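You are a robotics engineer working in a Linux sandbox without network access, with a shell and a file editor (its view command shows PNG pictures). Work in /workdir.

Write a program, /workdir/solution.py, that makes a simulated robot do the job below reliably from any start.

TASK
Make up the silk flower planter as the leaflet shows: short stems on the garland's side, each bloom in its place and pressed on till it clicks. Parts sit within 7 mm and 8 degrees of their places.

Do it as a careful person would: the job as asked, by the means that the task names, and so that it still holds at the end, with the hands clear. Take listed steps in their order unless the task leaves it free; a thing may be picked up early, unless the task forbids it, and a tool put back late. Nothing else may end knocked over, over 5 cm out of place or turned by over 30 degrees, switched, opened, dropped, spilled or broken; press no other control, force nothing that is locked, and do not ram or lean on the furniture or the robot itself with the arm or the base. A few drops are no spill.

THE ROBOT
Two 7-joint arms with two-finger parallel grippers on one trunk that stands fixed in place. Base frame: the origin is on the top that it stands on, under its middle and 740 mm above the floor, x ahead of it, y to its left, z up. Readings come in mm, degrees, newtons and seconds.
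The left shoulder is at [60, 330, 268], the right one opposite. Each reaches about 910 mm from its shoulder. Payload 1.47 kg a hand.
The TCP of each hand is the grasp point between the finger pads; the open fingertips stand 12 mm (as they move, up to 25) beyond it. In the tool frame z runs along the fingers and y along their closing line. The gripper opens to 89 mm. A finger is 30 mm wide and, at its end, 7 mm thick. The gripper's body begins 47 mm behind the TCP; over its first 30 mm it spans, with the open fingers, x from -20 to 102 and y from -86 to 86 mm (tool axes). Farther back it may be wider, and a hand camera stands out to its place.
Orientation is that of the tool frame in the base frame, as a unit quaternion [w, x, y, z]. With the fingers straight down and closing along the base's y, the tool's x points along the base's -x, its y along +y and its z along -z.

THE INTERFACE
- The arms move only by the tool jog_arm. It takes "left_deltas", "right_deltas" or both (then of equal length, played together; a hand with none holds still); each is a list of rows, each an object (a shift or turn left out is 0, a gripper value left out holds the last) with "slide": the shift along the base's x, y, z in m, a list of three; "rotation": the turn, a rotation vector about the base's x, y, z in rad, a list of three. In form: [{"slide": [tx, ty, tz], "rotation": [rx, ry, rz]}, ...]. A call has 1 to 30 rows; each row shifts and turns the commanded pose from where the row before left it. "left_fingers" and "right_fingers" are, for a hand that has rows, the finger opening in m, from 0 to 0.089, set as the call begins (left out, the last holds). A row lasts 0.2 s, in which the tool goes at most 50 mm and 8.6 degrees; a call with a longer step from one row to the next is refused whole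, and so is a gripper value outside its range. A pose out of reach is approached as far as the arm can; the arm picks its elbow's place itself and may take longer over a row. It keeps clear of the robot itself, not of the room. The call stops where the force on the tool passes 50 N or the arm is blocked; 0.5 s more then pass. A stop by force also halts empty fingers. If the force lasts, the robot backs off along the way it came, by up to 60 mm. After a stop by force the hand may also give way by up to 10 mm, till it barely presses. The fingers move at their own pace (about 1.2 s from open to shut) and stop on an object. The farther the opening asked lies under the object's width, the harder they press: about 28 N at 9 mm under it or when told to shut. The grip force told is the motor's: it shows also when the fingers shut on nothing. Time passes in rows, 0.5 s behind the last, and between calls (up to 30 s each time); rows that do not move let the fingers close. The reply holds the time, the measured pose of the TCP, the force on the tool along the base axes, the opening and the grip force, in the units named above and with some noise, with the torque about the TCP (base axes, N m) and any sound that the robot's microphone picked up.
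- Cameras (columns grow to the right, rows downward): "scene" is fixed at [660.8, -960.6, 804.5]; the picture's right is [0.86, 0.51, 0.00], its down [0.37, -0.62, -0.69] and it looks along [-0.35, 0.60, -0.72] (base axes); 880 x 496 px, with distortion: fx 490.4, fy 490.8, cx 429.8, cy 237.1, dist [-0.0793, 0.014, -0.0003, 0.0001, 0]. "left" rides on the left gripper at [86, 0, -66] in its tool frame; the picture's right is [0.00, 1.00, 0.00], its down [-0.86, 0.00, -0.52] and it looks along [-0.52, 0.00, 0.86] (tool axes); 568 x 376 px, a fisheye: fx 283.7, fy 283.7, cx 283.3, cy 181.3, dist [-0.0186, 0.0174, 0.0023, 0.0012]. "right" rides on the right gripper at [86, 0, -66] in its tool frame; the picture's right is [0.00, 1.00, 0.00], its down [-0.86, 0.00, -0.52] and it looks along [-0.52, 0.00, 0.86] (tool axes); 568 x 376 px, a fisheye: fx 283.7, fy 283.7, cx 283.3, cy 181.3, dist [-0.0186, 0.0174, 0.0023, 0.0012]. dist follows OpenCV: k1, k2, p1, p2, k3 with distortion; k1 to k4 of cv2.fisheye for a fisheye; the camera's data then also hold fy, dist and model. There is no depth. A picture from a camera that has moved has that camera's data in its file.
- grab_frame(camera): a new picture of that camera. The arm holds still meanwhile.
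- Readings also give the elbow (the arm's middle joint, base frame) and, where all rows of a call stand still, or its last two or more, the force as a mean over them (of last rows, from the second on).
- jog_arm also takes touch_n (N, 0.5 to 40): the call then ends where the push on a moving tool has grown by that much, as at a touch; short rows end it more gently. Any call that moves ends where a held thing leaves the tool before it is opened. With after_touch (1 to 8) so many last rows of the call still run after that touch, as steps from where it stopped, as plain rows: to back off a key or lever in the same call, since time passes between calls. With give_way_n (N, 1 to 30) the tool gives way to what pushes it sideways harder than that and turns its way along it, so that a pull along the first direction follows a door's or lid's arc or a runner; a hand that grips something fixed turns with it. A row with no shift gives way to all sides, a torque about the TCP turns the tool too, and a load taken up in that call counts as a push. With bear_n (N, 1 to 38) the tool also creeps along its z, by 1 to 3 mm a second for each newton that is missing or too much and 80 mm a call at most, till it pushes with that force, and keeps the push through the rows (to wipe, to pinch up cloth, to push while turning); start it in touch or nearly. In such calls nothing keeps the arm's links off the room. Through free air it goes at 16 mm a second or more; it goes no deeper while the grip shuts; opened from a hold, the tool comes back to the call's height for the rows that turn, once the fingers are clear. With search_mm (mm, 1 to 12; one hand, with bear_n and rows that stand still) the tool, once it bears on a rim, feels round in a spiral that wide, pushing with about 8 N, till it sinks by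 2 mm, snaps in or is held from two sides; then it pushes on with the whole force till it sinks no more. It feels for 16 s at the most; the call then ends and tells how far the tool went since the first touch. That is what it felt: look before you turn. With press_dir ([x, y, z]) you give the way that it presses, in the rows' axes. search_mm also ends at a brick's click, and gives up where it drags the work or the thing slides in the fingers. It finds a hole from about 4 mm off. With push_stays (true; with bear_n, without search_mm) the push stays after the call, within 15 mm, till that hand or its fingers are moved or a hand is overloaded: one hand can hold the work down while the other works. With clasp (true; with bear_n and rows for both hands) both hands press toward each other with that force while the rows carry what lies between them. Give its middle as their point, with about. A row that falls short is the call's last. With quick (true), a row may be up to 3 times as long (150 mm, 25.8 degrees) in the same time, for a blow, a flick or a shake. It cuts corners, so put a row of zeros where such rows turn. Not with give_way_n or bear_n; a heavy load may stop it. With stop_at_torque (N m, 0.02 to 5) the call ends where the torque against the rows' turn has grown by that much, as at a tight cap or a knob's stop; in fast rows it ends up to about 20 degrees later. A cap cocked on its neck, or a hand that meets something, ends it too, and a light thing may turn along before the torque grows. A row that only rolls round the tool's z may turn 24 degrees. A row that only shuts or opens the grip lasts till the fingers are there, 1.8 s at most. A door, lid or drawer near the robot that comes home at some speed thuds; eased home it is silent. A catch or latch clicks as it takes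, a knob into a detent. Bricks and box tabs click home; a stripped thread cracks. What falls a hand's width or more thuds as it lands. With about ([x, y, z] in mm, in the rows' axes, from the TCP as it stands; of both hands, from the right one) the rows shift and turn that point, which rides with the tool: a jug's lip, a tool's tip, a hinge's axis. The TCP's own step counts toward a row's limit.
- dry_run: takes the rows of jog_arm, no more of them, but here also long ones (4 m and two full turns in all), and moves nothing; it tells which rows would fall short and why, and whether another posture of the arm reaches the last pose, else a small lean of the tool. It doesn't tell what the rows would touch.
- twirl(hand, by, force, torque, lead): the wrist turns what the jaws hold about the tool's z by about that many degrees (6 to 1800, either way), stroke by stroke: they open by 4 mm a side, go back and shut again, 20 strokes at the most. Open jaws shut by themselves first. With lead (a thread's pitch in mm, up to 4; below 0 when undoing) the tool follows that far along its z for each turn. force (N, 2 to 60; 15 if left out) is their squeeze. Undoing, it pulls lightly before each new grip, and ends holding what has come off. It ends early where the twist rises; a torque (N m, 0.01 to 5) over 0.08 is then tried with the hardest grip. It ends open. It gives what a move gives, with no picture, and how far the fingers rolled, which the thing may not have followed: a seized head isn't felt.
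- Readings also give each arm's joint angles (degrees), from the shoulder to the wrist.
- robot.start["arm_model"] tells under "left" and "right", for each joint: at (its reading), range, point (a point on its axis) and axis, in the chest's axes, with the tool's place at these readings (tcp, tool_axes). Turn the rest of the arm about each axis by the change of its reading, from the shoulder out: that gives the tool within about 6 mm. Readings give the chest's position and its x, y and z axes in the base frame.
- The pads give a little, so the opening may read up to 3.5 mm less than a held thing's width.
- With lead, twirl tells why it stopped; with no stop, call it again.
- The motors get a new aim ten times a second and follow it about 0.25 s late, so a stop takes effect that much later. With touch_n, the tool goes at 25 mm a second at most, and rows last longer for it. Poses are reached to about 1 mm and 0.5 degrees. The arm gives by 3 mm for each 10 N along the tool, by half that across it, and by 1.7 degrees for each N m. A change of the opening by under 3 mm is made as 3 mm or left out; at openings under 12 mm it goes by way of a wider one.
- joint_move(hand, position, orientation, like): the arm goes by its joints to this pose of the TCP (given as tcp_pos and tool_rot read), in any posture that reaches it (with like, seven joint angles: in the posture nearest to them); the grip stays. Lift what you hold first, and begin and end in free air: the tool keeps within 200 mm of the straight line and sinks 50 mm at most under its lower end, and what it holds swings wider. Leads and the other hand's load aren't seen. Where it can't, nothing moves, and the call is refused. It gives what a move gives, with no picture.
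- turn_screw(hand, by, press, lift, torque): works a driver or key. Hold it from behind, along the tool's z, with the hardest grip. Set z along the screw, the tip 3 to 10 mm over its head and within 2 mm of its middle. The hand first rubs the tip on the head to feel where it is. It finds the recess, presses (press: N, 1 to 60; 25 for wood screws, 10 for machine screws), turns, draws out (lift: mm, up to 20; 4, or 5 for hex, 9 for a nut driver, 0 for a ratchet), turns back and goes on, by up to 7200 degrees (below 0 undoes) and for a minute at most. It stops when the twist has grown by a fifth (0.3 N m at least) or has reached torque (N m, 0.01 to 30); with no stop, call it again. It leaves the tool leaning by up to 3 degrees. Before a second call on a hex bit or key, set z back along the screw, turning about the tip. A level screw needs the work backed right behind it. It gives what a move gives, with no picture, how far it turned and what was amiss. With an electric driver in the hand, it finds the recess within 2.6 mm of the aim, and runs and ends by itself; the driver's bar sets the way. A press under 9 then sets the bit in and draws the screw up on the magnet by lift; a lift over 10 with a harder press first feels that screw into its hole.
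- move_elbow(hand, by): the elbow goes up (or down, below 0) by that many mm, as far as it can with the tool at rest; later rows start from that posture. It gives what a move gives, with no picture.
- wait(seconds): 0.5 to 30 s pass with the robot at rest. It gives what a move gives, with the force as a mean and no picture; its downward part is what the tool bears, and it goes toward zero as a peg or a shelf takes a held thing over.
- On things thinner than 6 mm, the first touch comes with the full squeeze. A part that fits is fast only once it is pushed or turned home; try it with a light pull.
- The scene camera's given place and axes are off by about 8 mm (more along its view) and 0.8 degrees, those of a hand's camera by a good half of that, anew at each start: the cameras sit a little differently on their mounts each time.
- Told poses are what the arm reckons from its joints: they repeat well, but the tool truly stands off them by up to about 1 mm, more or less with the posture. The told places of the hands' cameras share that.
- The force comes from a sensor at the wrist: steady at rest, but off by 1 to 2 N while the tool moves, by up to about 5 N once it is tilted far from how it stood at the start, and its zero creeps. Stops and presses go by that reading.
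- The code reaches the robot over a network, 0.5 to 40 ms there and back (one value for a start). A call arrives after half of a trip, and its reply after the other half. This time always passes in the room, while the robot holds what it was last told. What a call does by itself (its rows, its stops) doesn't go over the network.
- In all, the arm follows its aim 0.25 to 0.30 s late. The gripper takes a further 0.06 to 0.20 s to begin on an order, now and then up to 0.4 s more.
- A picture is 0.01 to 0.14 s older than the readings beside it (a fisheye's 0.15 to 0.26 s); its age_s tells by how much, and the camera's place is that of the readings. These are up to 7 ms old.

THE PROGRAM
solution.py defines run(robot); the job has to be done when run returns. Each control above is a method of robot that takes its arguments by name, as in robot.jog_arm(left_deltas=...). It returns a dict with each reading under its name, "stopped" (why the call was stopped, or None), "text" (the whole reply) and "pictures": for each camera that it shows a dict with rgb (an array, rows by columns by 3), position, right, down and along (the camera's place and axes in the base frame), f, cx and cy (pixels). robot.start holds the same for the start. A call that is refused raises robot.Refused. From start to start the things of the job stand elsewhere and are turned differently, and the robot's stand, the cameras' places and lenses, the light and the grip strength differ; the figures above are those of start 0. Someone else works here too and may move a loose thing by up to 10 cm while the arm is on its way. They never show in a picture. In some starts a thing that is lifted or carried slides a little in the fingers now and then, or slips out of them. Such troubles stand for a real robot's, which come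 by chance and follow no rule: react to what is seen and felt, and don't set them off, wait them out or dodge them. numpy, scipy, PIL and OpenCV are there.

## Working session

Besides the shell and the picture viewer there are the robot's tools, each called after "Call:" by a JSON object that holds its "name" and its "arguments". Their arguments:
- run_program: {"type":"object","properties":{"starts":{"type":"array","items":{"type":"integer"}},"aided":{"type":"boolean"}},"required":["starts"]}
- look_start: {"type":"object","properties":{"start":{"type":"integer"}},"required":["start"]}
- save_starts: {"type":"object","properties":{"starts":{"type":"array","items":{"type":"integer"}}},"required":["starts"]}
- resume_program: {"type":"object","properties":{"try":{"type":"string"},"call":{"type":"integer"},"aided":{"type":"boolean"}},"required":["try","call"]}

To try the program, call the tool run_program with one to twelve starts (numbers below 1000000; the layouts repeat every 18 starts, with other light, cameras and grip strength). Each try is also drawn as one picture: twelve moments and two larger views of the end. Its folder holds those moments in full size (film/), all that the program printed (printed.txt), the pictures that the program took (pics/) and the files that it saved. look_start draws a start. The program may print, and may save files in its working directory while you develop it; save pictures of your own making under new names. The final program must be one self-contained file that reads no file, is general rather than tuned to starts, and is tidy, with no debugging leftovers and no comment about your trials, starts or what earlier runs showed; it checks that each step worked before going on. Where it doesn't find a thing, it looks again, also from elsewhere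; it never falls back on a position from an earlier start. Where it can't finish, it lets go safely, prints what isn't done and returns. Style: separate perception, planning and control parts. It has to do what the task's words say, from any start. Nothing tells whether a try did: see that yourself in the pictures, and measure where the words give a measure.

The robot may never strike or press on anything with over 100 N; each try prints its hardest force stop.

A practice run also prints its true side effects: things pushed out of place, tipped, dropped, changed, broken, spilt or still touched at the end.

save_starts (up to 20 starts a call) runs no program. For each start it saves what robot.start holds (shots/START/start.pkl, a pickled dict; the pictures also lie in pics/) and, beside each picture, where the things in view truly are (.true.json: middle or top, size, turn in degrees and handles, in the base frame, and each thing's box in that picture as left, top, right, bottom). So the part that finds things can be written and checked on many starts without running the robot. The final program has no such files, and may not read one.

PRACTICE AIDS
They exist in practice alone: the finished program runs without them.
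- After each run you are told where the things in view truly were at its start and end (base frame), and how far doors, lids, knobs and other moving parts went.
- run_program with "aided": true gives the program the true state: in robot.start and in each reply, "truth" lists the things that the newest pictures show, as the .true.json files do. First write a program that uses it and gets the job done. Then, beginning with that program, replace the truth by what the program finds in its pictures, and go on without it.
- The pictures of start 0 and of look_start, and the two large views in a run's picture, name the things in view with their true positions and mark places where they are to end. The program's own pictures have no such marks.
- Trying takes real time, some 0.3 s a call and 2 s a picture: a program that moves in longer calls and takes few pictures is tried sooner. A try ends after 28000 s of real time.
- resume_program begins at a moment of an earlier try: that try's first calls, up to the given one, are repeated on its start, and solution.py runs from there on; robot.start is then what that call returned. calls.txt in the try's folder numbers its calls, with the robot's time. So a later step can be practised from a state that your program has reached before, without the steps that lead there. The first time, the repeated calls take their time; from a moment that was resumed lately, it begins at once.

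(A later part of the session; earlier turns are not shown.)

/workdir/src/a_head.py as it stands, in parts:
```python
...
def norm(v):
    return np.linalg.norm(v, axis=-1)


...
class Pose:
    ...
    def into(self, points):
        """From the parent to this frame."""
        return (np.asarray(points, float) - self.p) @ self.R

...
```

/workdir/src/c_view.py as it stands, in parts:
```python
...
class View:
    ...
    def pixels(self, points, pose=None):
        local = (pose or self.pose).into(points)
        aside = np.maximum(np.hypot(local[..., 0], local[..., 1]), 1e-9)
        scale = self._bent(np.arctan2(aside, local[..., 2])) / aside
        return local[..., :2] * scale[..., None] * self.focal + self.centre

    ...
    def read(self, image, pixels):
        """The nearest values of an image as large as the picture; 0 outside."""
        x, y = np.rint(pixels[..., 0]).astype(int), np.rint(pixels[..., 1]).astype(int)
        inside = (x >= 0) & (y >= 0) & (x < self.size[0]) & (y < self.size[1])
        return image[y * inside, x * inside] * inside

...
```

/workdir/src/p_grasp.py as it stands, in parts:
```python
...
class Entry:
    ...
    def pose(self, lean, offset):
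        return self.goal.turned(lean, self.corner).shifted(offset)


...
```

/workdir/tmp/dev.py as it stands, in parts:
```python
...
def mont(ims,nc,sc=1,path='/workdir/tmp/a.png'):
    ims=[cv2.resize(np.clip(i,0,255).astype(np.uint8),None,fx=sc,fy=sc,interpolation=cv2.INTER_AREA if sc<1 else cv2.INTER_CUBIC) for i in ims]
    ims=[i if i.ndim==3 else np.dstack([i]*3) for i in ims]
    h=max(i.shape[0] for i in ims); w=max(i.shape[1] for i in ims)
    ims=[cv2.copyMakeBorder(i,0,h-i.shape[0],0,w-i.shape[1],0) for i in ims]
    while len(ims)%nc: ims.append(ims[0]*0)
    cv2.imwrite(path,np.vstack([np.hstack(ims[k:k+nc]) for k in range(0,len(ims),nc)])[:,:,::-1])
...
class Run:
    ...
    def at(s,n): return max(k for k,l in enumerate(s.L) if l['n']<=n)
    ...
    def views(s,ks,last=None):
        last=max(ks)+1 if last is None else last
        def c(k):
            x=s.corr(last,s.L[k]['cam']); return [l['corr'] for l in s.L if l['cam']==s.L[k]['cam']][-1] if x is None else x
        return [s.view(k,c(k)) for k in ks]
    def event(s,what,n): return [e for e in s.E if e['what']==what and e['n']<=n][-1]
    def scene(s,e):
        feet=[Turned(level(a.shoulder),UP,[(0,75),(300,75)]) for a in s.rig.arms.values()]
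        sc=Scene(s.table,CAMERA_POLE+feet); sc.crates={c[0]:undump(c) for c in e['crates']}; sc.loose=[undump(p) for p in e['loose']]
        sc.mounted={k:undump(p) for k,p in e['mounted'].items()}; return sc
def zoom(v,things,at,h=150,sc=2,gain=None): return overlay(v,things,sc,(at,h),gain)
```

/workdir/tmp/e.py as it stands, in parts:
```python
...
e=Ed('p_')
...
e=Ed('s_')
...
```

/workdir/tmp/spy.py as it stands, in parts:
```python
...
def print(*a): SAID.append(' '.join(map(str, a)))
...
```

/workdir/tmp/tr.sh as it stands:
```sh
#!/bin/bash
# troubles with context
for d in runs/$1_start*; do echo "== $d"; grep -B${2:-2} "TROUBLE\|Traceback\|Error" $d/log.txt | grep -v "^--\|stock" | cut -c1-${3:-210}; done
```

Call:
{"name": "run_program", "arguments": {"starts": [2,4,6,9,10,13], "aided": true}}

```text
start 2: the program ran to its end; ended at 611 s after 399 calls; force stops 0; side effects: none; picture: runs/020_start2/film.png
truly, at the start (base frame, mm): garland planter middle [325.0, -326.0, 26.0], turned -128.0 degrees; stem holder middle [426.0, -141.0, 31.0], turned 141.0 degrees; short stem middle [297.0, 9.0, 12.0], turned 7.0 degrees; long stem middle [183.0, -39.0, 94.0], turned -45.0 degrees; short stem middle [105.0, -199.0, 12.0], turned 105.0 degrees; long stem middle [287.0, -103.0, 8.0], turned -150.0 degrees; short stem middle [119.0, 38.0, 12.0], turned 101.0 degrees; long stem middle [199.0, -258.0, 11.0], turned 44.0 degrees; silk bloom middle [757.0, -438.0, 20.0], turned 102.0 degrees; silk bloom middle [492.0, -349.0, 20.0], turned 169.0 degrees; silk bloom middle [549.0, -590.0, 20.0], turned 58.0 degrees; silk bloom middle [631.0, -369.0, 20.0], turned 58.0 degrees; silk bloom middle [375.0, -433.0, 20.0], turned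 174.0 degrees; silk bloom middle [601.0, -470.0, 30.0], turned -27.0 degrees; planter leaflet middle [612.0, -86.0, 133.0], turned -48.0 degrees; stem block middle [202.0, -103.0, 18.0], turned -45.0 degrees
truly, at the end (base frame, mm): garland planter middle [326.0, -326.0, 26.0], turned -128.0 degrees; stem holder middle [325.0, -327.0, 39.0], turned 52.0 degrees; short stem middle [297.0, 9.0, 12.0], turned 7.0 degrees; long stem middle [321.0, -356.0, 115.0], turned -135.0 degrees; short stem middle [105.0, -199.0, 12.0], turned 105.0 degrees; long stem middle [287.0, -103.0, 8.0], turned -150.0 degrees; short stem middle [119.0, 38.0, 12.0], turned 101.0 degrees; long stem middle [374.0, -283.0, 115.0], turned 121.0 degrees; silk bloom middle [757.0, -438.0, 20.0], turned 102.0 degrees; silk bloom middle [492.0, -349.0, 20.0], turned 169.0 degrees; silk bloom middle [549.0, -590.0, 20.0], turned 58.0 degrees; silk bloom middle [631.0, -369.0, 20.0], turned 58.0 degrees; silk bloom middle [375.0, -433.0, 20.0], turned 174.0 degrees; silk bloom middle [601.0, -470.0, 30.0], turned -27.0 degrees
Trouble: the long stem does not go in. | Trouble: the long stem sticks 16 mm above its place. | Trouble: no way is found to bring the long stem to its place. | Trouble: no way is found to bring the long stem to its place. | Trouble: no way is found to bring the long stem to its place. | Not done: long, short, short, short, red, white, red, yellow, purple, yellow

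start 4: the program ran to its end; ended at 1370 s after 917 calls; force stops 0; side effects: none; picture: runs/020_start4/film.png
truly, at the start (base frame, mm): garland planter middle [351.0, 265.0, 26.0], turned -133.0 degrees; stem holder middle [422.0, 156.0, 31.0], turned 32.0 degrees; short stem middle [205.0, 343.0, 12.0], turned 63.0 degrees; long stem middle [711.0, 435.0, 11.0], turned -148.0 degrees; short stem middle [606.0, 312.0, 12.0], turned -37.0 degrees; long stem middle [339.0, 489.0, 11.0], turned 54.0 degrees; short stem middle [487.0, 526.0, 12.0], turned 54.0 degrees; long stem middle [784.0, 345.0, 8.0], turned 50.0 degrees; silk bloom middle [169.0, 12.0, 30.0], turned 16.0 degrees; silk bloom middle [175.0, 181.0, 20.0], turned 167.0 degrees; silk bloom middle [238.0, -38.0, 20.0], turned -88.0 degrees; silk bloom middle [90.0, -46.0, 20.0], turned -105.0 degrees; silk bloom middle [297.0, 24.0, 20.0], turned 6.0 degrees; silk bloom middle [102.0, 141.0, 20.0], turned 69.0 degrees; planter leaflet middle [543.0, 13.0, 133.0], turned -134.0 degrees; stem block middle [534.0, 435.0, 18.0], turned -135.0 degrees
truly, at the end (base frame, mm): garland planter middle [349.0, 267.0, 26.0], turned -133.0 degrees; stem holder middle [348.0, 266.0, 39.0], turned 47.0 degrees; short stem middle [291.0, 228.0, 87.0], turned -117.0 degrees; long stem middle [343.0, 241.0, 115.0], turned 136.0 degrees; short stem middle [408.0, 350.0, 87.0], turned -99.0 degrees; long stem middle [401.0, 296.0, 115.0], turned -129.0 degrees; short stem middle [354.0, 288.0, 87.0], turned -54.0 degrees; long stem middle [283.0, 177.0, 115.0], turned 177.0 degrees; silk bloom middle [410.0, 356.0, 160.0], turned 173.0 degrees; silk bloom middle [405.0, 297.0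, 215.0], turned -111.0 degrees; silk bloom middle [351.0, 292.0, 160.0], turned 0.0 degrees; silk bloom middle [347.0, 235.0, 215.0], turned -28.0 degrees; silk bloom middle [293.0, 233.0, 160.0], turned 103.0 degrees; silk bloom middle [287.0, 174.0, 215.0], turned 72.0 degrees
Trouble: the left arm was stopped: stopped in row 4 (left hand): the held thing left the tool; the commanded pose is now the measured one. | Trouble: the fingers came to a stop 5 mm short of the short stem. | Trouble: the fingers came to a stop 5 mm short of the short stem. | Trouble: the right hand came to a stop 4 mm from its aim. | The planter is made up.

start 6: the program ran to its end; ended at 730 s after 469 calls; force stops 0; side effects: none; picture: runs/020_start6/film.png
truly, at the start (base frame, mm): garland planter middle [380.0, -290.0, 26.0], turned -45.0 degrees; stem holder middle [445.0, -233.0, 31.0], turned -43.0 degrees; short stem middle [92.0, -223.0, 12.0], turned -27.0 degrees; long stem middle [384.0, -37.0, 11.0], turned -50.0 degrees; short stem middle [206.0, -352.0, 12.0], turned 162.0 degrees; long stem middle [570.0, -189.0, 8.0], turned 82.0 degrees; short stem middle [335.0, -422.0, 12.0], turned -121.0 degrees; long stem middle [334.0, 68.0, 11.0], turned 32.0 degrees; silk bloom middle [724.0, -484.0, 20.0], turned 125.0 degrees; silk bloom middle [561.0, -383.0, 30.0], turned 163.0 degrees; silk bloom middle [652.0, -577.0, 20.0], turned -100.0 degrees; silk bloom middle [447.0, -512.0, 20.0], turned -30.0 degrees; silk bloom middle [499.0, -564.0, 20.0], turned 171.0 degrees; silk bloom middle [567.0, -627.0, 20.0], turned -72.0 degrees; planter leaflet middle [666.0, -73.0, 133.0], turned -38.0 degrees; stem block middle [202.0, -103.0,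 18.0], turned -45.0 degrees
truly, at the end (base frame, mm): garland planter middle [381.0, -288.0, 26.0], turned -46.0 degrees; stem holder middle [382.0, -289.0, 39.0], turned -46.0 degrees; short stem middle [480.0, 81.0, 16.0], turned 180.0 degrees; long stem middle [404.0, -295.0, 115.0], turned -154.0 degrees; short stem middle [206.0, -352.0, 12.0], turned 162.0 degrees; long stem middle [346.0, -230.0, 115.0], turned 151.0 degrees; short stem middle [416.0, -341.0, 87.0], turned 78.0 degrees; long stem middle [463.0, -354.0, 115.0], turned -159.0 degrees; silk bloom middle [724.0, -484.0, 20.0], turned 125.0 degrees; silk bloom middle [561.0, -383.0, 30.0], turned 163.0 degrees; silk bloom middle [652.0, -577.0, 20.0], turned -100.0 degrees; silk bloom middle [447.0, -512.0, 20.0], turned -30.0 degrees; silk bloom middle [499.0, -564.0, 20.0], turned 171.0 degrees; silk bloom middle [567.0, -627.0, 20.0], turned -72.0 degrees
 aim. | Trouble: the right hand came to a stop 32 mm from its aim. | Trouble: the right arm was stopped: stopped in row 5 (right hand): the held thing left the tool; the commanded pose is now the measured one. | Trouble: the right arm was stopped on its way: stopped (right hand): the held thing left the tool; the commanded pose is now the measured one. | Not done: short, short, red, white, red, yellow, purple, yellow

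start 9: the program ran to its end; ended at 1071 s after 736 calls; force stops 0; side effects: none; picture: runs/020_start9/film.png
truly, at the start (base frame, mm): garland planter middle [278.0, -348.0, 26.0], turned 68.0 degrees; stem holder middle [475.0, -244.0, 31.0], turned -43.0 degrees; short stem middle [115.0, -69.0, 66.0], turned -43.0 degrees; long stem middle [133.0, 89.0, 11.0], turned 4.0 degrees; short stem middle [141.0, -208.0, 12.0], turned -65.0 degrees; long stem middle [298.0, 39.0, 8.0], turned -117.0 degrees; short stem middle [205.0, -154.0, 66.0], turned -43.0 degrees; long stem middle [342.0, 20.0, 11.0], turned -144.0 degrees; silk bloom middle [636.0, -368.0, 20.0], turned 147.0 degrees; silk bloom middle [393.0, -444.0, 20.0], turned -118.0 degrees; silk bloom middle [513.0, -463.0, 30.0], turned -88.0 degrees; silk bloom middle [509.0, -594.0, 20.0], turned 7.0 degrees; silk bloom middle [697.0, -493.0, 20.0], turned -160.0 degrees; silk bloom middle [670.0, -584.0, 20.0], turned -106.0 degrees; planter leaflet middle [622.0, -35.0, 133.0], turned -49.0 degrees; stem block middle [179.0, -86.0, 18.0], turned -43.0 degrees
truly, at the end (base frame, mm): garland planter middle [278.0, -348.0, 26.0], turned 68.0 degrees; stem holder middle [277.0, -348.0, 39.0], turned -113.0 degrees; short stem middle [317.0, -300.0, 87.0], turned -87.0 degrees; long stem middle [298.0, -246.0, 115.0], turned -163.0 degrees; short stem middle [255.0, -448.0, 87.0], turned 56.0 degrees; long stem middle [234.0, -402.0, 115.0], turned -145.0 degrees; short stem middle [281.0, -378.0, 87.0], turned -127.0 degrees; long stem middle [268.0, -326.0, 115.0], turned -127.0 degrees; silk bloom middle [318.0, -297.0, 160.0], turned -156.0 degrees; silk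 bloom middle [238.0, -400.0, 215.0], turned -73.0 degrees; silk bloom middle [285.0, -376.0, 160.0], turned -122.0 degrees; silk bloom middle [270.0, -323.0, 215.0], turned 37.0 degrees; silk bloom middle [254.0, -453.0, 160.0], turned -73.0 degrees; silk bloom middle [302.0, -245.0, 215.0], turned 174.0 degrees
Trouble: the right arm was stopped: stopped in row 3 (right hand): the held thing left the tool; the commanded pose is now the measured one. | Trouble: the short stem is no longer where it was seen. | The planter is made up.

start 10: the program ran to its end; ended at 604 s after 360 calls; force stops 0; side effects: none; picture: runs/020_start10/film.png
truly, at the start (base frame, mm): garland planter middle [339.0, 269.0, 26.0], turned -135.0 degrees; stem holder middle [417.0, 191.0, 31.0], turned -135.0 degrees; short stem middle [316.0, 448.0, 12.0], turned 91.0 degrees; long stem middle [597.0, 453.0, 94.0], turned -135.0 degrees; short stem middle [705.0, 389.0, 9.0], turned -16.0 degrees; long stem middle [539.0, 329.0, 8.0], turned -84.0 degrees; short stem middle [481.0, 593.0, 12.0], turned -94.0 degrees; long stem middle [441.0, 108.0, 11.0], turned 19.0 degrees; silk bloom middle [184.0, 59.0, 30.0], turned -7.0 degrees; silk bloom middle [330.0, 35.0, 20.0], turned -175.0 degrees; silk bloom middle [88.0, 163.0, 20.0], turned 173.0 degrees; silk bloom middle [262.0, 334.0, 20.0], turned -32.0 degrees; silk bloom middle [239.0, -16.0, 20.0], turned 128.0 degrees; silk bloom middle [97.0, 1.0, 30.0], turned 150.0 degrees; planter leaflet middle [643.0, 68.0, 133.0], turned -134.0 degrees; stem block middle [534.0, 435.0, 18.0], turned -135.0 degrees
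truly, at the end (base frame, mm): garland planter middle [341.0, 268.0, 26.0], turned -135.0 degrees; stem holder middle [340.0, 267.0, 39.0], turned -135.0 degrees; short stem middle [316.0, 448.0, 12.0], turned 91.0 degrees; long stem middle [334.0, 238.0, 115.0], turned -112.0 degrees; short stem middle [705.0, 389.0, 9.0], turned -16.0 degrees; long stem middle [539.0, 329.0, 8.0], turned -84.0 degrees; short stem middle [481.0, 593.0, 12.0], turned -94.0 degrees; long stem middle [392.0, 301.0, 115.0], turned 173.0 degrees; silk bloom middle [184.0, 59.0, 30.0], turned -7.0 degrees; silk bloom middle [330.0, 35.0, 20.0], turned -175.0 degrees; silk bloom middle [88.0, 163.0, 20.0], turned 173.0 degrees; silk bloom middle [262.0, 334.0, 20.0], turned -32.0 degrees; silk bloom middle [239.0, -16.0, 20.0], turned 128.0 degrees; silk bloom middle [97.0, 1.0, 30.0], turned 150.0 degrees
Trouble: no way is found to bring the long stem to its place. | Trouble: no way is found to bring the long stem to its place. | Trouble: no way is found to bring the long stem to its place. | Trouble: no way is found to bring the long stem to its place. | Trouble: no way is found to bring the long stem to its place. | Not done: long, short, short, short, red, white, red, yellow, purple, yellow

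start 13: the program ran to its end; ended at 988 s after 692 calls; force stops 0; side effects: none; picture: runs/020_start13/film.png
truly, at the start (base frame, mm): garland planter middle [368.0, -297.0, 26.0], turned -45.0 degrees; stem holder middle [434.0, -226.0, 31.0], turned -43.0 degrees; short stem middle [255.0, 36.0, 9.0], turned -36.0 degrees; long stem middle [144.0, -135.0, 39.0], turned -135.0 degrees; short stem middle [245.0, -299.0, 12.0], turned -28.0 degrees; long stem middle [336.0, 0.0, 8.0], turned 56.0 degrees; short stem middle [84.0, -201.0, 12.0], turned 130.0 degrees; long stem middle [159.0, -268.0, 8.0], turned -167.0 degrees; silk bloom middle [496.0, -508.0, 20.0], turned 4.0 degrees; silk bloom middle [670.0, -426.0, 20.0], turned 147.0 degrees; silk bloom middle [501.0, -406.0, 30.0], turned 135.0 degrees; silk bloom middle [343.0, -416.0, 20.0], turned -40.0 degrees; silk bloom middle [558.0, -602.0, 20.0], turned 152.0 degrees; silk bloom middle [581.0, -315.0, 20.0], turned 36.0 degrees; planter leaflet middle [688.0, -118.0, 133.0], turned -37.0 degrees; bloom board middle [569.0, -470.0, 12.0], turned -45.0 degrees
truly, at the end (base frame, mm): garland planter middle [368.0, -297.0, 26.0], turned -45.0 degrees; stem holder middle [367.0, -296.0, 39.0], turned -45.0 degrees; short stem middle [336.0, -290.0, 87.0], turned 146.0 degrees; long stem middle [335.0, -237.0, 115.0], turned 88.0 degrees; short stem middle [400.0, -349.0, 87.0], turned 76.0 degrees; long stem middle [389.0, -298.0, 115.0], turned 151.0 degrees; short stem middle [282.0, -238.0, 87.0], turned -86.0 degrees; long stem middle [449.0, -363.0, 115.0], turned -124.0 degrees; silk bloom middle [398.0, -354.0, 160.0], turned -12.0 degrees; silk bloom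 middle [452.0, -359.0, 215.0], turned 60.0 degrees; silk bloom middle [338.0, -292.0, 160.0], turned 81.0 degrees; silk bloom middle [393.0, -300.0, 215.0], turned 27.0 degrees; silk bloom middle [280.0, -232.0, 160.0], turned 16.0 degrees; silk bloom middle [338.0, -242.0, 215.0], turned 37.0 degrees
Trouble: the right hand came to a stop 11 mm from its aim. | The planter is made up.
```

```bash
cd /workdir && tmp/tr.sh 020 4 200 | grep -v "no way is found" | head -120; grep -c REFUSED runs/020_*/log.txt
```

```text
== runs/020_start10
[178  265s c 22]    jog 1 [347.4 226.2 159.2] F [0.8 0.7 0. ] w 6.1 27.5  
[179  267s c 22]    jog 9 [347.5 226.2 147.9] F [0.6 0.8 0.3] w 6.1 26.4  
[180  270s c 22]    jog 8 [347.6 226.  111.4] F [0.7 0.7 0.2] w 6.1 26.7  
[188  280s c 22] stem stands 3 err mid [ 1.   4.3 -0. ] foot [ 1.4  1.9 -0. ] tip [ 0.6  6.7 -0. ] lean 0.9/1
== runs/020_start13
[292  448s c 44] picked right short [  84.1 -201.3   16.6] -> [ 340.6 -293.7   87. ] mount True cost 25+44+39 open 26 w 8.2
[292  448s c 44] REFUSED joint_move it found no way there; nothing moved [ 55. -44.  47. 173.  30.  77. 142.] [ 71.2 -42.3  42.8 166.8   2.   82.4 150.4]
[292  448s c 44] REFUSED joint_move it found no way there; nothing moved [ 63. -43.  45. 170.  16.  80. 146.] [ 71.2 -42.3  42.8 166.8   2.   82.4 150.4]
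[293  450s c 44] REFUSED joint_move it found no way there; nothing moved [ 63. -43.  45. 170.  16.  80. 146.] [ 65.8 -43.5  45.3 168.4   9.9  81.2 147.4]
[295  452s c 44] TROUBLE the right hand came to a stop 11 mm from its aim ['inspect', 'travel', '<genexpr>', '_swing', 'glide']
== runs/020_start2
[181  257s c 21]    jog 1 [ 386.9 -284.5  158.7] F [ 0.5 -0.2  0.3] w 6.1 27.7  
[182  258s c 21]    jog 1 [ 401.  -283.3  158.9] F [ 0.7 -0.5  0.2] w 6.1 26.6  
[183  260s c 21]    jog 9 [ 401.5 -283.4  154.5] F [ 0.5 -0.3  0.9] w 6.1 27.2 stopped in row 7 (right hand): the force on the tool changed by as muc 
[184  261s c 21]    jog 1 [ 401.3 -283.5  159. ] F [ 1.  -0.4 -0.1] w 6.1 26.6  
[184  261s c 21] TROUBLE the long stem does not go in ['run', 'advance', 'plant_stem', 'probe']
[190  273s c 21] load dfoot [-0.8  0.3  2.1] dang 1.5 | err mid [-0.6  0.7 -3.9] foot [23.5  1.6 17.9] tip [-24.7  -0.2 -25.6] lean 81.5/67
[191  274s c 21]    jog 8 [ 471.2 -487.1   47.8] F [ 0.9 -0.2 -0.1] w 6.1 27.1 stopped in row 2 (right hand): the force on the tool changed by as muc 
[191  274s c 21] TROUBLE the long stem sticks 16 mm above its place ['run', 'recover', 'set_down', 'sink']
[308  448s c 40]    jog 1 [ 339.6 -361.9  162.4] F [ 0.4 -0.2  0.4] w 6.1 27.1  
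[309  451s c 40]    jog 9 [ 340.3 -362.2  151.6] F [0.3 0.5 0.8] w 6.1 27.0  
[310  454s c 40]    jog 8 [ 339.8 -362.1  113.3] F [0.8 0.1 0.6] w 6.1 27.4  
[318  463s c 40] stem stands 3 err mid [ 3.1  3.1 -0.8] foot [ 2.9  1.8 -0.8] tip [ 3.3  4.3 -0.8] lean 0.6/1
== runs/020_start4
[124  193s c 19] restudy long moved [-0.9 -0.6 -0.1] err mid [-0.6 -0.4  0.4] foot [ 0.5 -1.1 -0.4] tip [-1.8  0.3  1.2] lean 82.5/83
[130  204s c 21]    jog 9 [335.2 484.   32.7] F [-0.3  0.3  0. ] w 25.5 0.1  
[131  205s c 21]    jog 1 [335.2 484.   32.7] F [-0.4  0.2  0.1] w 6.1 26.7  
[133  210s c 21]    jog 4 [335.4 484.  119.8] F [-0.3  0.4 -0.1] w 0.0 22.8 stopped in row 4 (left hand): the held thing left the tool; the comman 
[133  210s c 21] TROUBLE the left arm was stopped: stopped in row 4 (left hand): the held thing left the tool; the commanded pose is now the measured one ['pick', 'withdraw', 'glide', 'feel']
[401  642s c 61] stem stands 2 err mid [-3.   4.2 -0.1] foot [-2.9  4.5 -0.1] tip [-3.   4.  -0.1] lean 2.1/2
[401  642s c 63] PLAN left short [205.4 342.7  17.2] -> [293.1 232.2  87.1] mount True cost 15+27+48 open 26
[409  654s c 63] restudy short moved [-1.   0.4 -0.8] err mid [-0.6  0.1  1.4] foot [-0.2 -0.   1. ] tip [-0.9  0.2  1.8] lean 77.6/78
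[415  664s c 65]    jog 9 [221.4 377.2  48.6] F [0.  0.6 0.3] w 25.5 0.1 stopped in row 7 (left hand): the force on the tool changed by as much 
[415  664s c 65] TROUBLE the fingers came to a stop 5 mm short of the short stem ['advance', 'pick', 'grip']
[457  719s c 76] PLAN left short [204.3 342.7  16.3] -> [293.3 233.3  87. ] mount True cost 70+17+17 open 26
[467  743s c 76] restudy short moved [-0.4  0.2 -0.2] err mid [-0.1 -0.1  1.1] foot [ 0.3 -0.2  0.5] tip [-0.5 -0.   1.7] lean 77.4/78
[472  754s c 78]    jog 9 [220.6 377.   48.6] F [-0.1  0.6  0.2] w 25.5 0.0 stopped in row 7 (left hand): the force on the tool changed by as much 
[472  754s c 78] TROUBLE the fingers came to a stop 5 mm short of the short stem ['advance', 'pick', 'grip']
[795 1203s c117] REFUSED joint_move it found no way there; nothing moved [ 80.  44.   1.  52. -19.  94. -64.] [ 86.9  23.9  -6.1  94.1 -39.8  58.9 -73.3]
[796 1205s c117] REFUSED joint_move it found no way there; nothing moved [ 80.  44.   1.  52. -19.  94. -64.] [ 82.1  33.7  -0.8  73.1 -30.3  76.8 -68.3]
[796 1205s c117] REFUSED joint_move it found no way there; nothing moved [ 81.  39.  -1.  62. -24.  86. -66.] [ 82.1  33.7  -0.8  73.1 -30.3  76.8 -68.3]
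[796 1205s c117] REFUSED joint_move it found no way there; nothing moved [ 82.  36.  -1.  68. -27.  81. -67.] [ 82.1  33.7  -0.8  73.1 -30.3  76.8 -68.3]
[798 1206s c117] TROUBLE the right hand came to a stop 4 mm from its aim ['bring', 'travel', '<genexpr>', '_swing', 'glide']
== runs/020_start6
[166  269s c 29]    jog 9 [ 570.9 -194.6   32.1] F [-0.8 -0.9 -0.5] w 26.0 0.1  
[167  271s c 29]    jog 1 [ 570.9 -194.7   32.1] F [-0.7 -1.  -0.2] w 6.0 23.3  
[169  276s c 29] picked right long [ 570.2 -194.1    9.3] -> [ 407.4 -294.4  113.7] mount True cost 25+29+10 open 26 w 6.0
[170  278s c 29]    joint_move stopped (right hand): the held thing left the tool; the commanded pose is now the measured one ['heard: thud']
[170  278s c 29] TROUBLE the right arm was stopped on its way: stopped (right hand): the held thing left the tool; the commanded pose is now the measured one ['inspect', 'travel', '<genexpr>', '_swing
[331  519s c 56] REFUSED joint_move it found no way there; nothing moved [ 83.  21.  -5. 109.  30.  45.  67.] [ 83.    0.7   0.5 131.3  25.8  36.2 141.3]
[332  521s c 56] REFUSED joint_move it found no way there; nothing moved [ 83.  21.  -5. 109.  30.  45.  67.] [ 78.8  10.7   2.  120.4  26.8  40.5 104.7]
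[333  522s c 56] REFUSED joint_move it found no way there; nothing moved [ 83.  21.  -5. 109.  30.  45.  67.] [ 81.   15.6  -1.6 114.9  27.9  42.7  85.9]
[334  523s c 56] REFUSED joint_move it found no way there; nothing moved [ 83.  21.  -5. 109.  30.  45.  67.] [ 79.3  18.   -0.4 112.4  27.7  43.6  77.5]
[336  525s c 56] TROUBLE the left hand came to a stop 9 mm from its aim ['inspect', 'travel', '<genexpr>', '_swing', 'glide']
[384  600s c 73] restudy short moved [-0.4 -0.3  0.9] err mid [-0.4  0.3  0.8] foot [-0.   0.7  0.1] tip [-0.8 -0.2  1.5] lean 77.3/78
[390  612s c 75]    jog 9 [ 128.3 -234.1   41.8] F [-0.3  0.5  0.8] w 25.7 0.0  
[391  614s c 75]    jog 1 [ 128.7 -233.9   42.2] F [-0.2  1.   2.1] w 8.0 23.8  
[392  615s c 75]    jog 2 [ 129.3 -233.6   44.2] F [-0.6 -0.9  7.5] w 6.5 23.8 stopped in row 1 (right hand): the force on the tool changed by as muc 
[392  615s c 75] TROUBLE the right hand came to a stop 32 mm from its aim ['advance', 'pick', 'withdraw', 'glide']
[393  619s c 75] REFUSED joint_move it found no way there; nothing moved [ 59. -30.  -9. 152. -15.  71. -18.] [  25.7  -39.3   -2.7  167.2   13.5   86.6 -121.8]
[400  632s c 75] load dfoot [ 0.6 -2.3  1.4] dang 1.5 | err mid [ 2.  -4.3  3.9] foot [37.2 69.2  1. ] tip [-33.2 -77.8   6.8] lean 77.3/80
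[401  634s c 76]    jog 8 [252.7  62.3  48.4] F [-0.5 -0.3 -0.3] w 0.0 19.8 stopped in row 5 (right hand): the held thing left the tool; the comma 
[401  634s c 76] TROUBLE the right arm was stopped: stopped in row 5 (right hand): the held thing left the tool; the commanded pose is now the measured one ['recover', 'set_down', 'sink', 'feel']
[456  717s c 87]    jog 9 [302.2  83.4  31.2] F [-0.6 -0.6 -0.8] w 25.7 0.0  
[457  719s c 87]    jog 1 [302.2  83.4  31.2] F [-0.6 -0.4 -0.7] w 8.0 23.9  
[459  724s c 87] picked right short [290.3  80.9  10.5] -> [ 356.8 -285.8   87. ] mount True cost 13+13+41 open 26 w 8.0
[460  725s c 87]    joint_move stopped (right hand): the held thing left the tool; the commanded pose is now the measured one ['heard: thud']
[460  725s c 87] TROUBLE the right arm was stopped on its way: stopped (right hand): the held thing left the tool; the commanded pose is now the measured one ['inspect', 'travel', '<genexpr>', '_swing
== runs/020_start9
[246  364s c 31] restudy short moved [ 0.2 -0.5  0.9] err mid [-2.9  2.  -0.2] foot [-2.9  1.8 -0.2] tip [-2.9  2.2 -0.2] lean 0.2/0
[251  372s c 32]    jog 9 [ 214.4 -137.9  107.8] F [ 0.4  0.  -0.5] w 26.0 0.0  
[252  374s c 32]    jog 1 [ 214.4 -137.9  107.8] F [ 0.5  0.2 -0.4] w 6.0 26.8  
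[253  376s c 32]    jog 3 [ 213.8 -138.2  154.7] F [ 0.4 -0.3 -0.8] w 0.0 23.1 stopped in row 3 (right hand): the held thing left the tool; the comma 
[253  376s c 32] TROUBLE the right arm was stopped: stopped in row 3 (right hand): the held thing left the tool; the commanded pose is now the measured one ['pick', 'withdraw', 'glide', 'feel']
[391  593s c 58]    jog 1 [ 129.3 -181.1   29.5] F [-0.5 -0.3  0. ] w 8.0 28.4  
[393  598s c 58] picked left short [ 140.9 -207.8   16. ] -> [340.5  46.2  16.3] mount False cost 13+15+10 open 26 w 8.0
[398  608s c 58] load dfoot [-0.1  0.9  0.6] dang 0.7 | err mid [ 0.6 -0.2  1.3] foot [-3.7  3.3  1.3] tip [ 4.9 -3.7  1.3] lean 77.0/77
[401  616s c 59] PLAN right short [340.5  46.2  16.3] -> [ 253.6 -451.    87. ] mount True cost 30+10+43 open 26
[410  629s c 59] TROUBLE the short stem is no longer where it was seen ['run', 'advance', 'pick', 'confirm']
runs/020_start10/log.txt:0
runs/020_start13/log.txt:3
runs/020_start2/log.txt:0
runs/020_start4/log.txt:6
runs/020_start6/log.txt:6
runs/020_start9/log.txt:0
```

View /workdir/runs/020_start13/film.png

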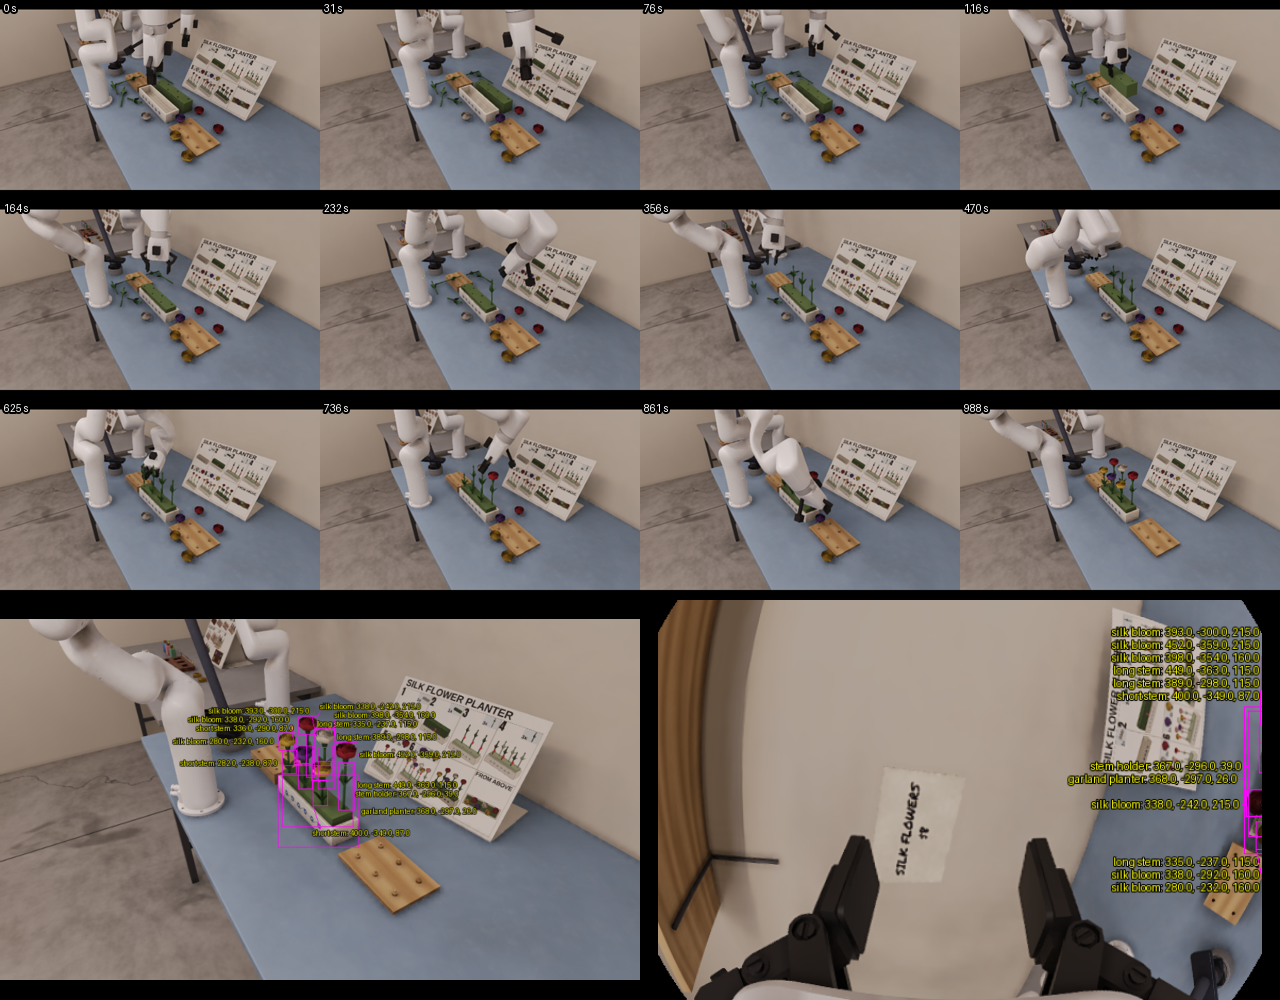

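```bash
cd /workdir && cat > tmp/q.py <<'EOF'
exec(open('/workdir/tmp/dev.py').read())
ims=[]
for r,c in (('020_start2',(287,-103,8)),('020_start10',(539,329,8))):
    R_=Run(r); e=R_.event('stock',9999); sc=R_.scene(e); c=np.array(c,float)
    st=min(sc.loose,key=lambda p:norm(p.middle-c)); print(st.foot,st.tip,st.lean); b=sc.crates['block']; print('in block frame',b.pose.into(st.foot),b.pose.into(st.tip))
    V=R_.views(e['views']); V=[v for v in V if v.read(~v.hidden,v.pixels(st.at(np.array([0,90,179.])))).all()]
    V.sort(key=lambda v:norm(v.pose.p-c))
    ims+=[zoom(v,[st,b],c,220,3) for v in V[:3]]
mont(ims,3)
EOF
python3 tmp/q.py
```

```text
[ 337.63 -177.2     3.37] [243.09 -25.77  16.52] 85.7881433758188
in block frame [-149.19  -44.41    3.37] [ 24.91 -83.88  16.52]
[626.04 344.91   1.41] [449.25 320.68  15.48] 85.49393137548047
in block frame [ -0.83 128.89   1.41] [140.97  20.56  15.48]
```

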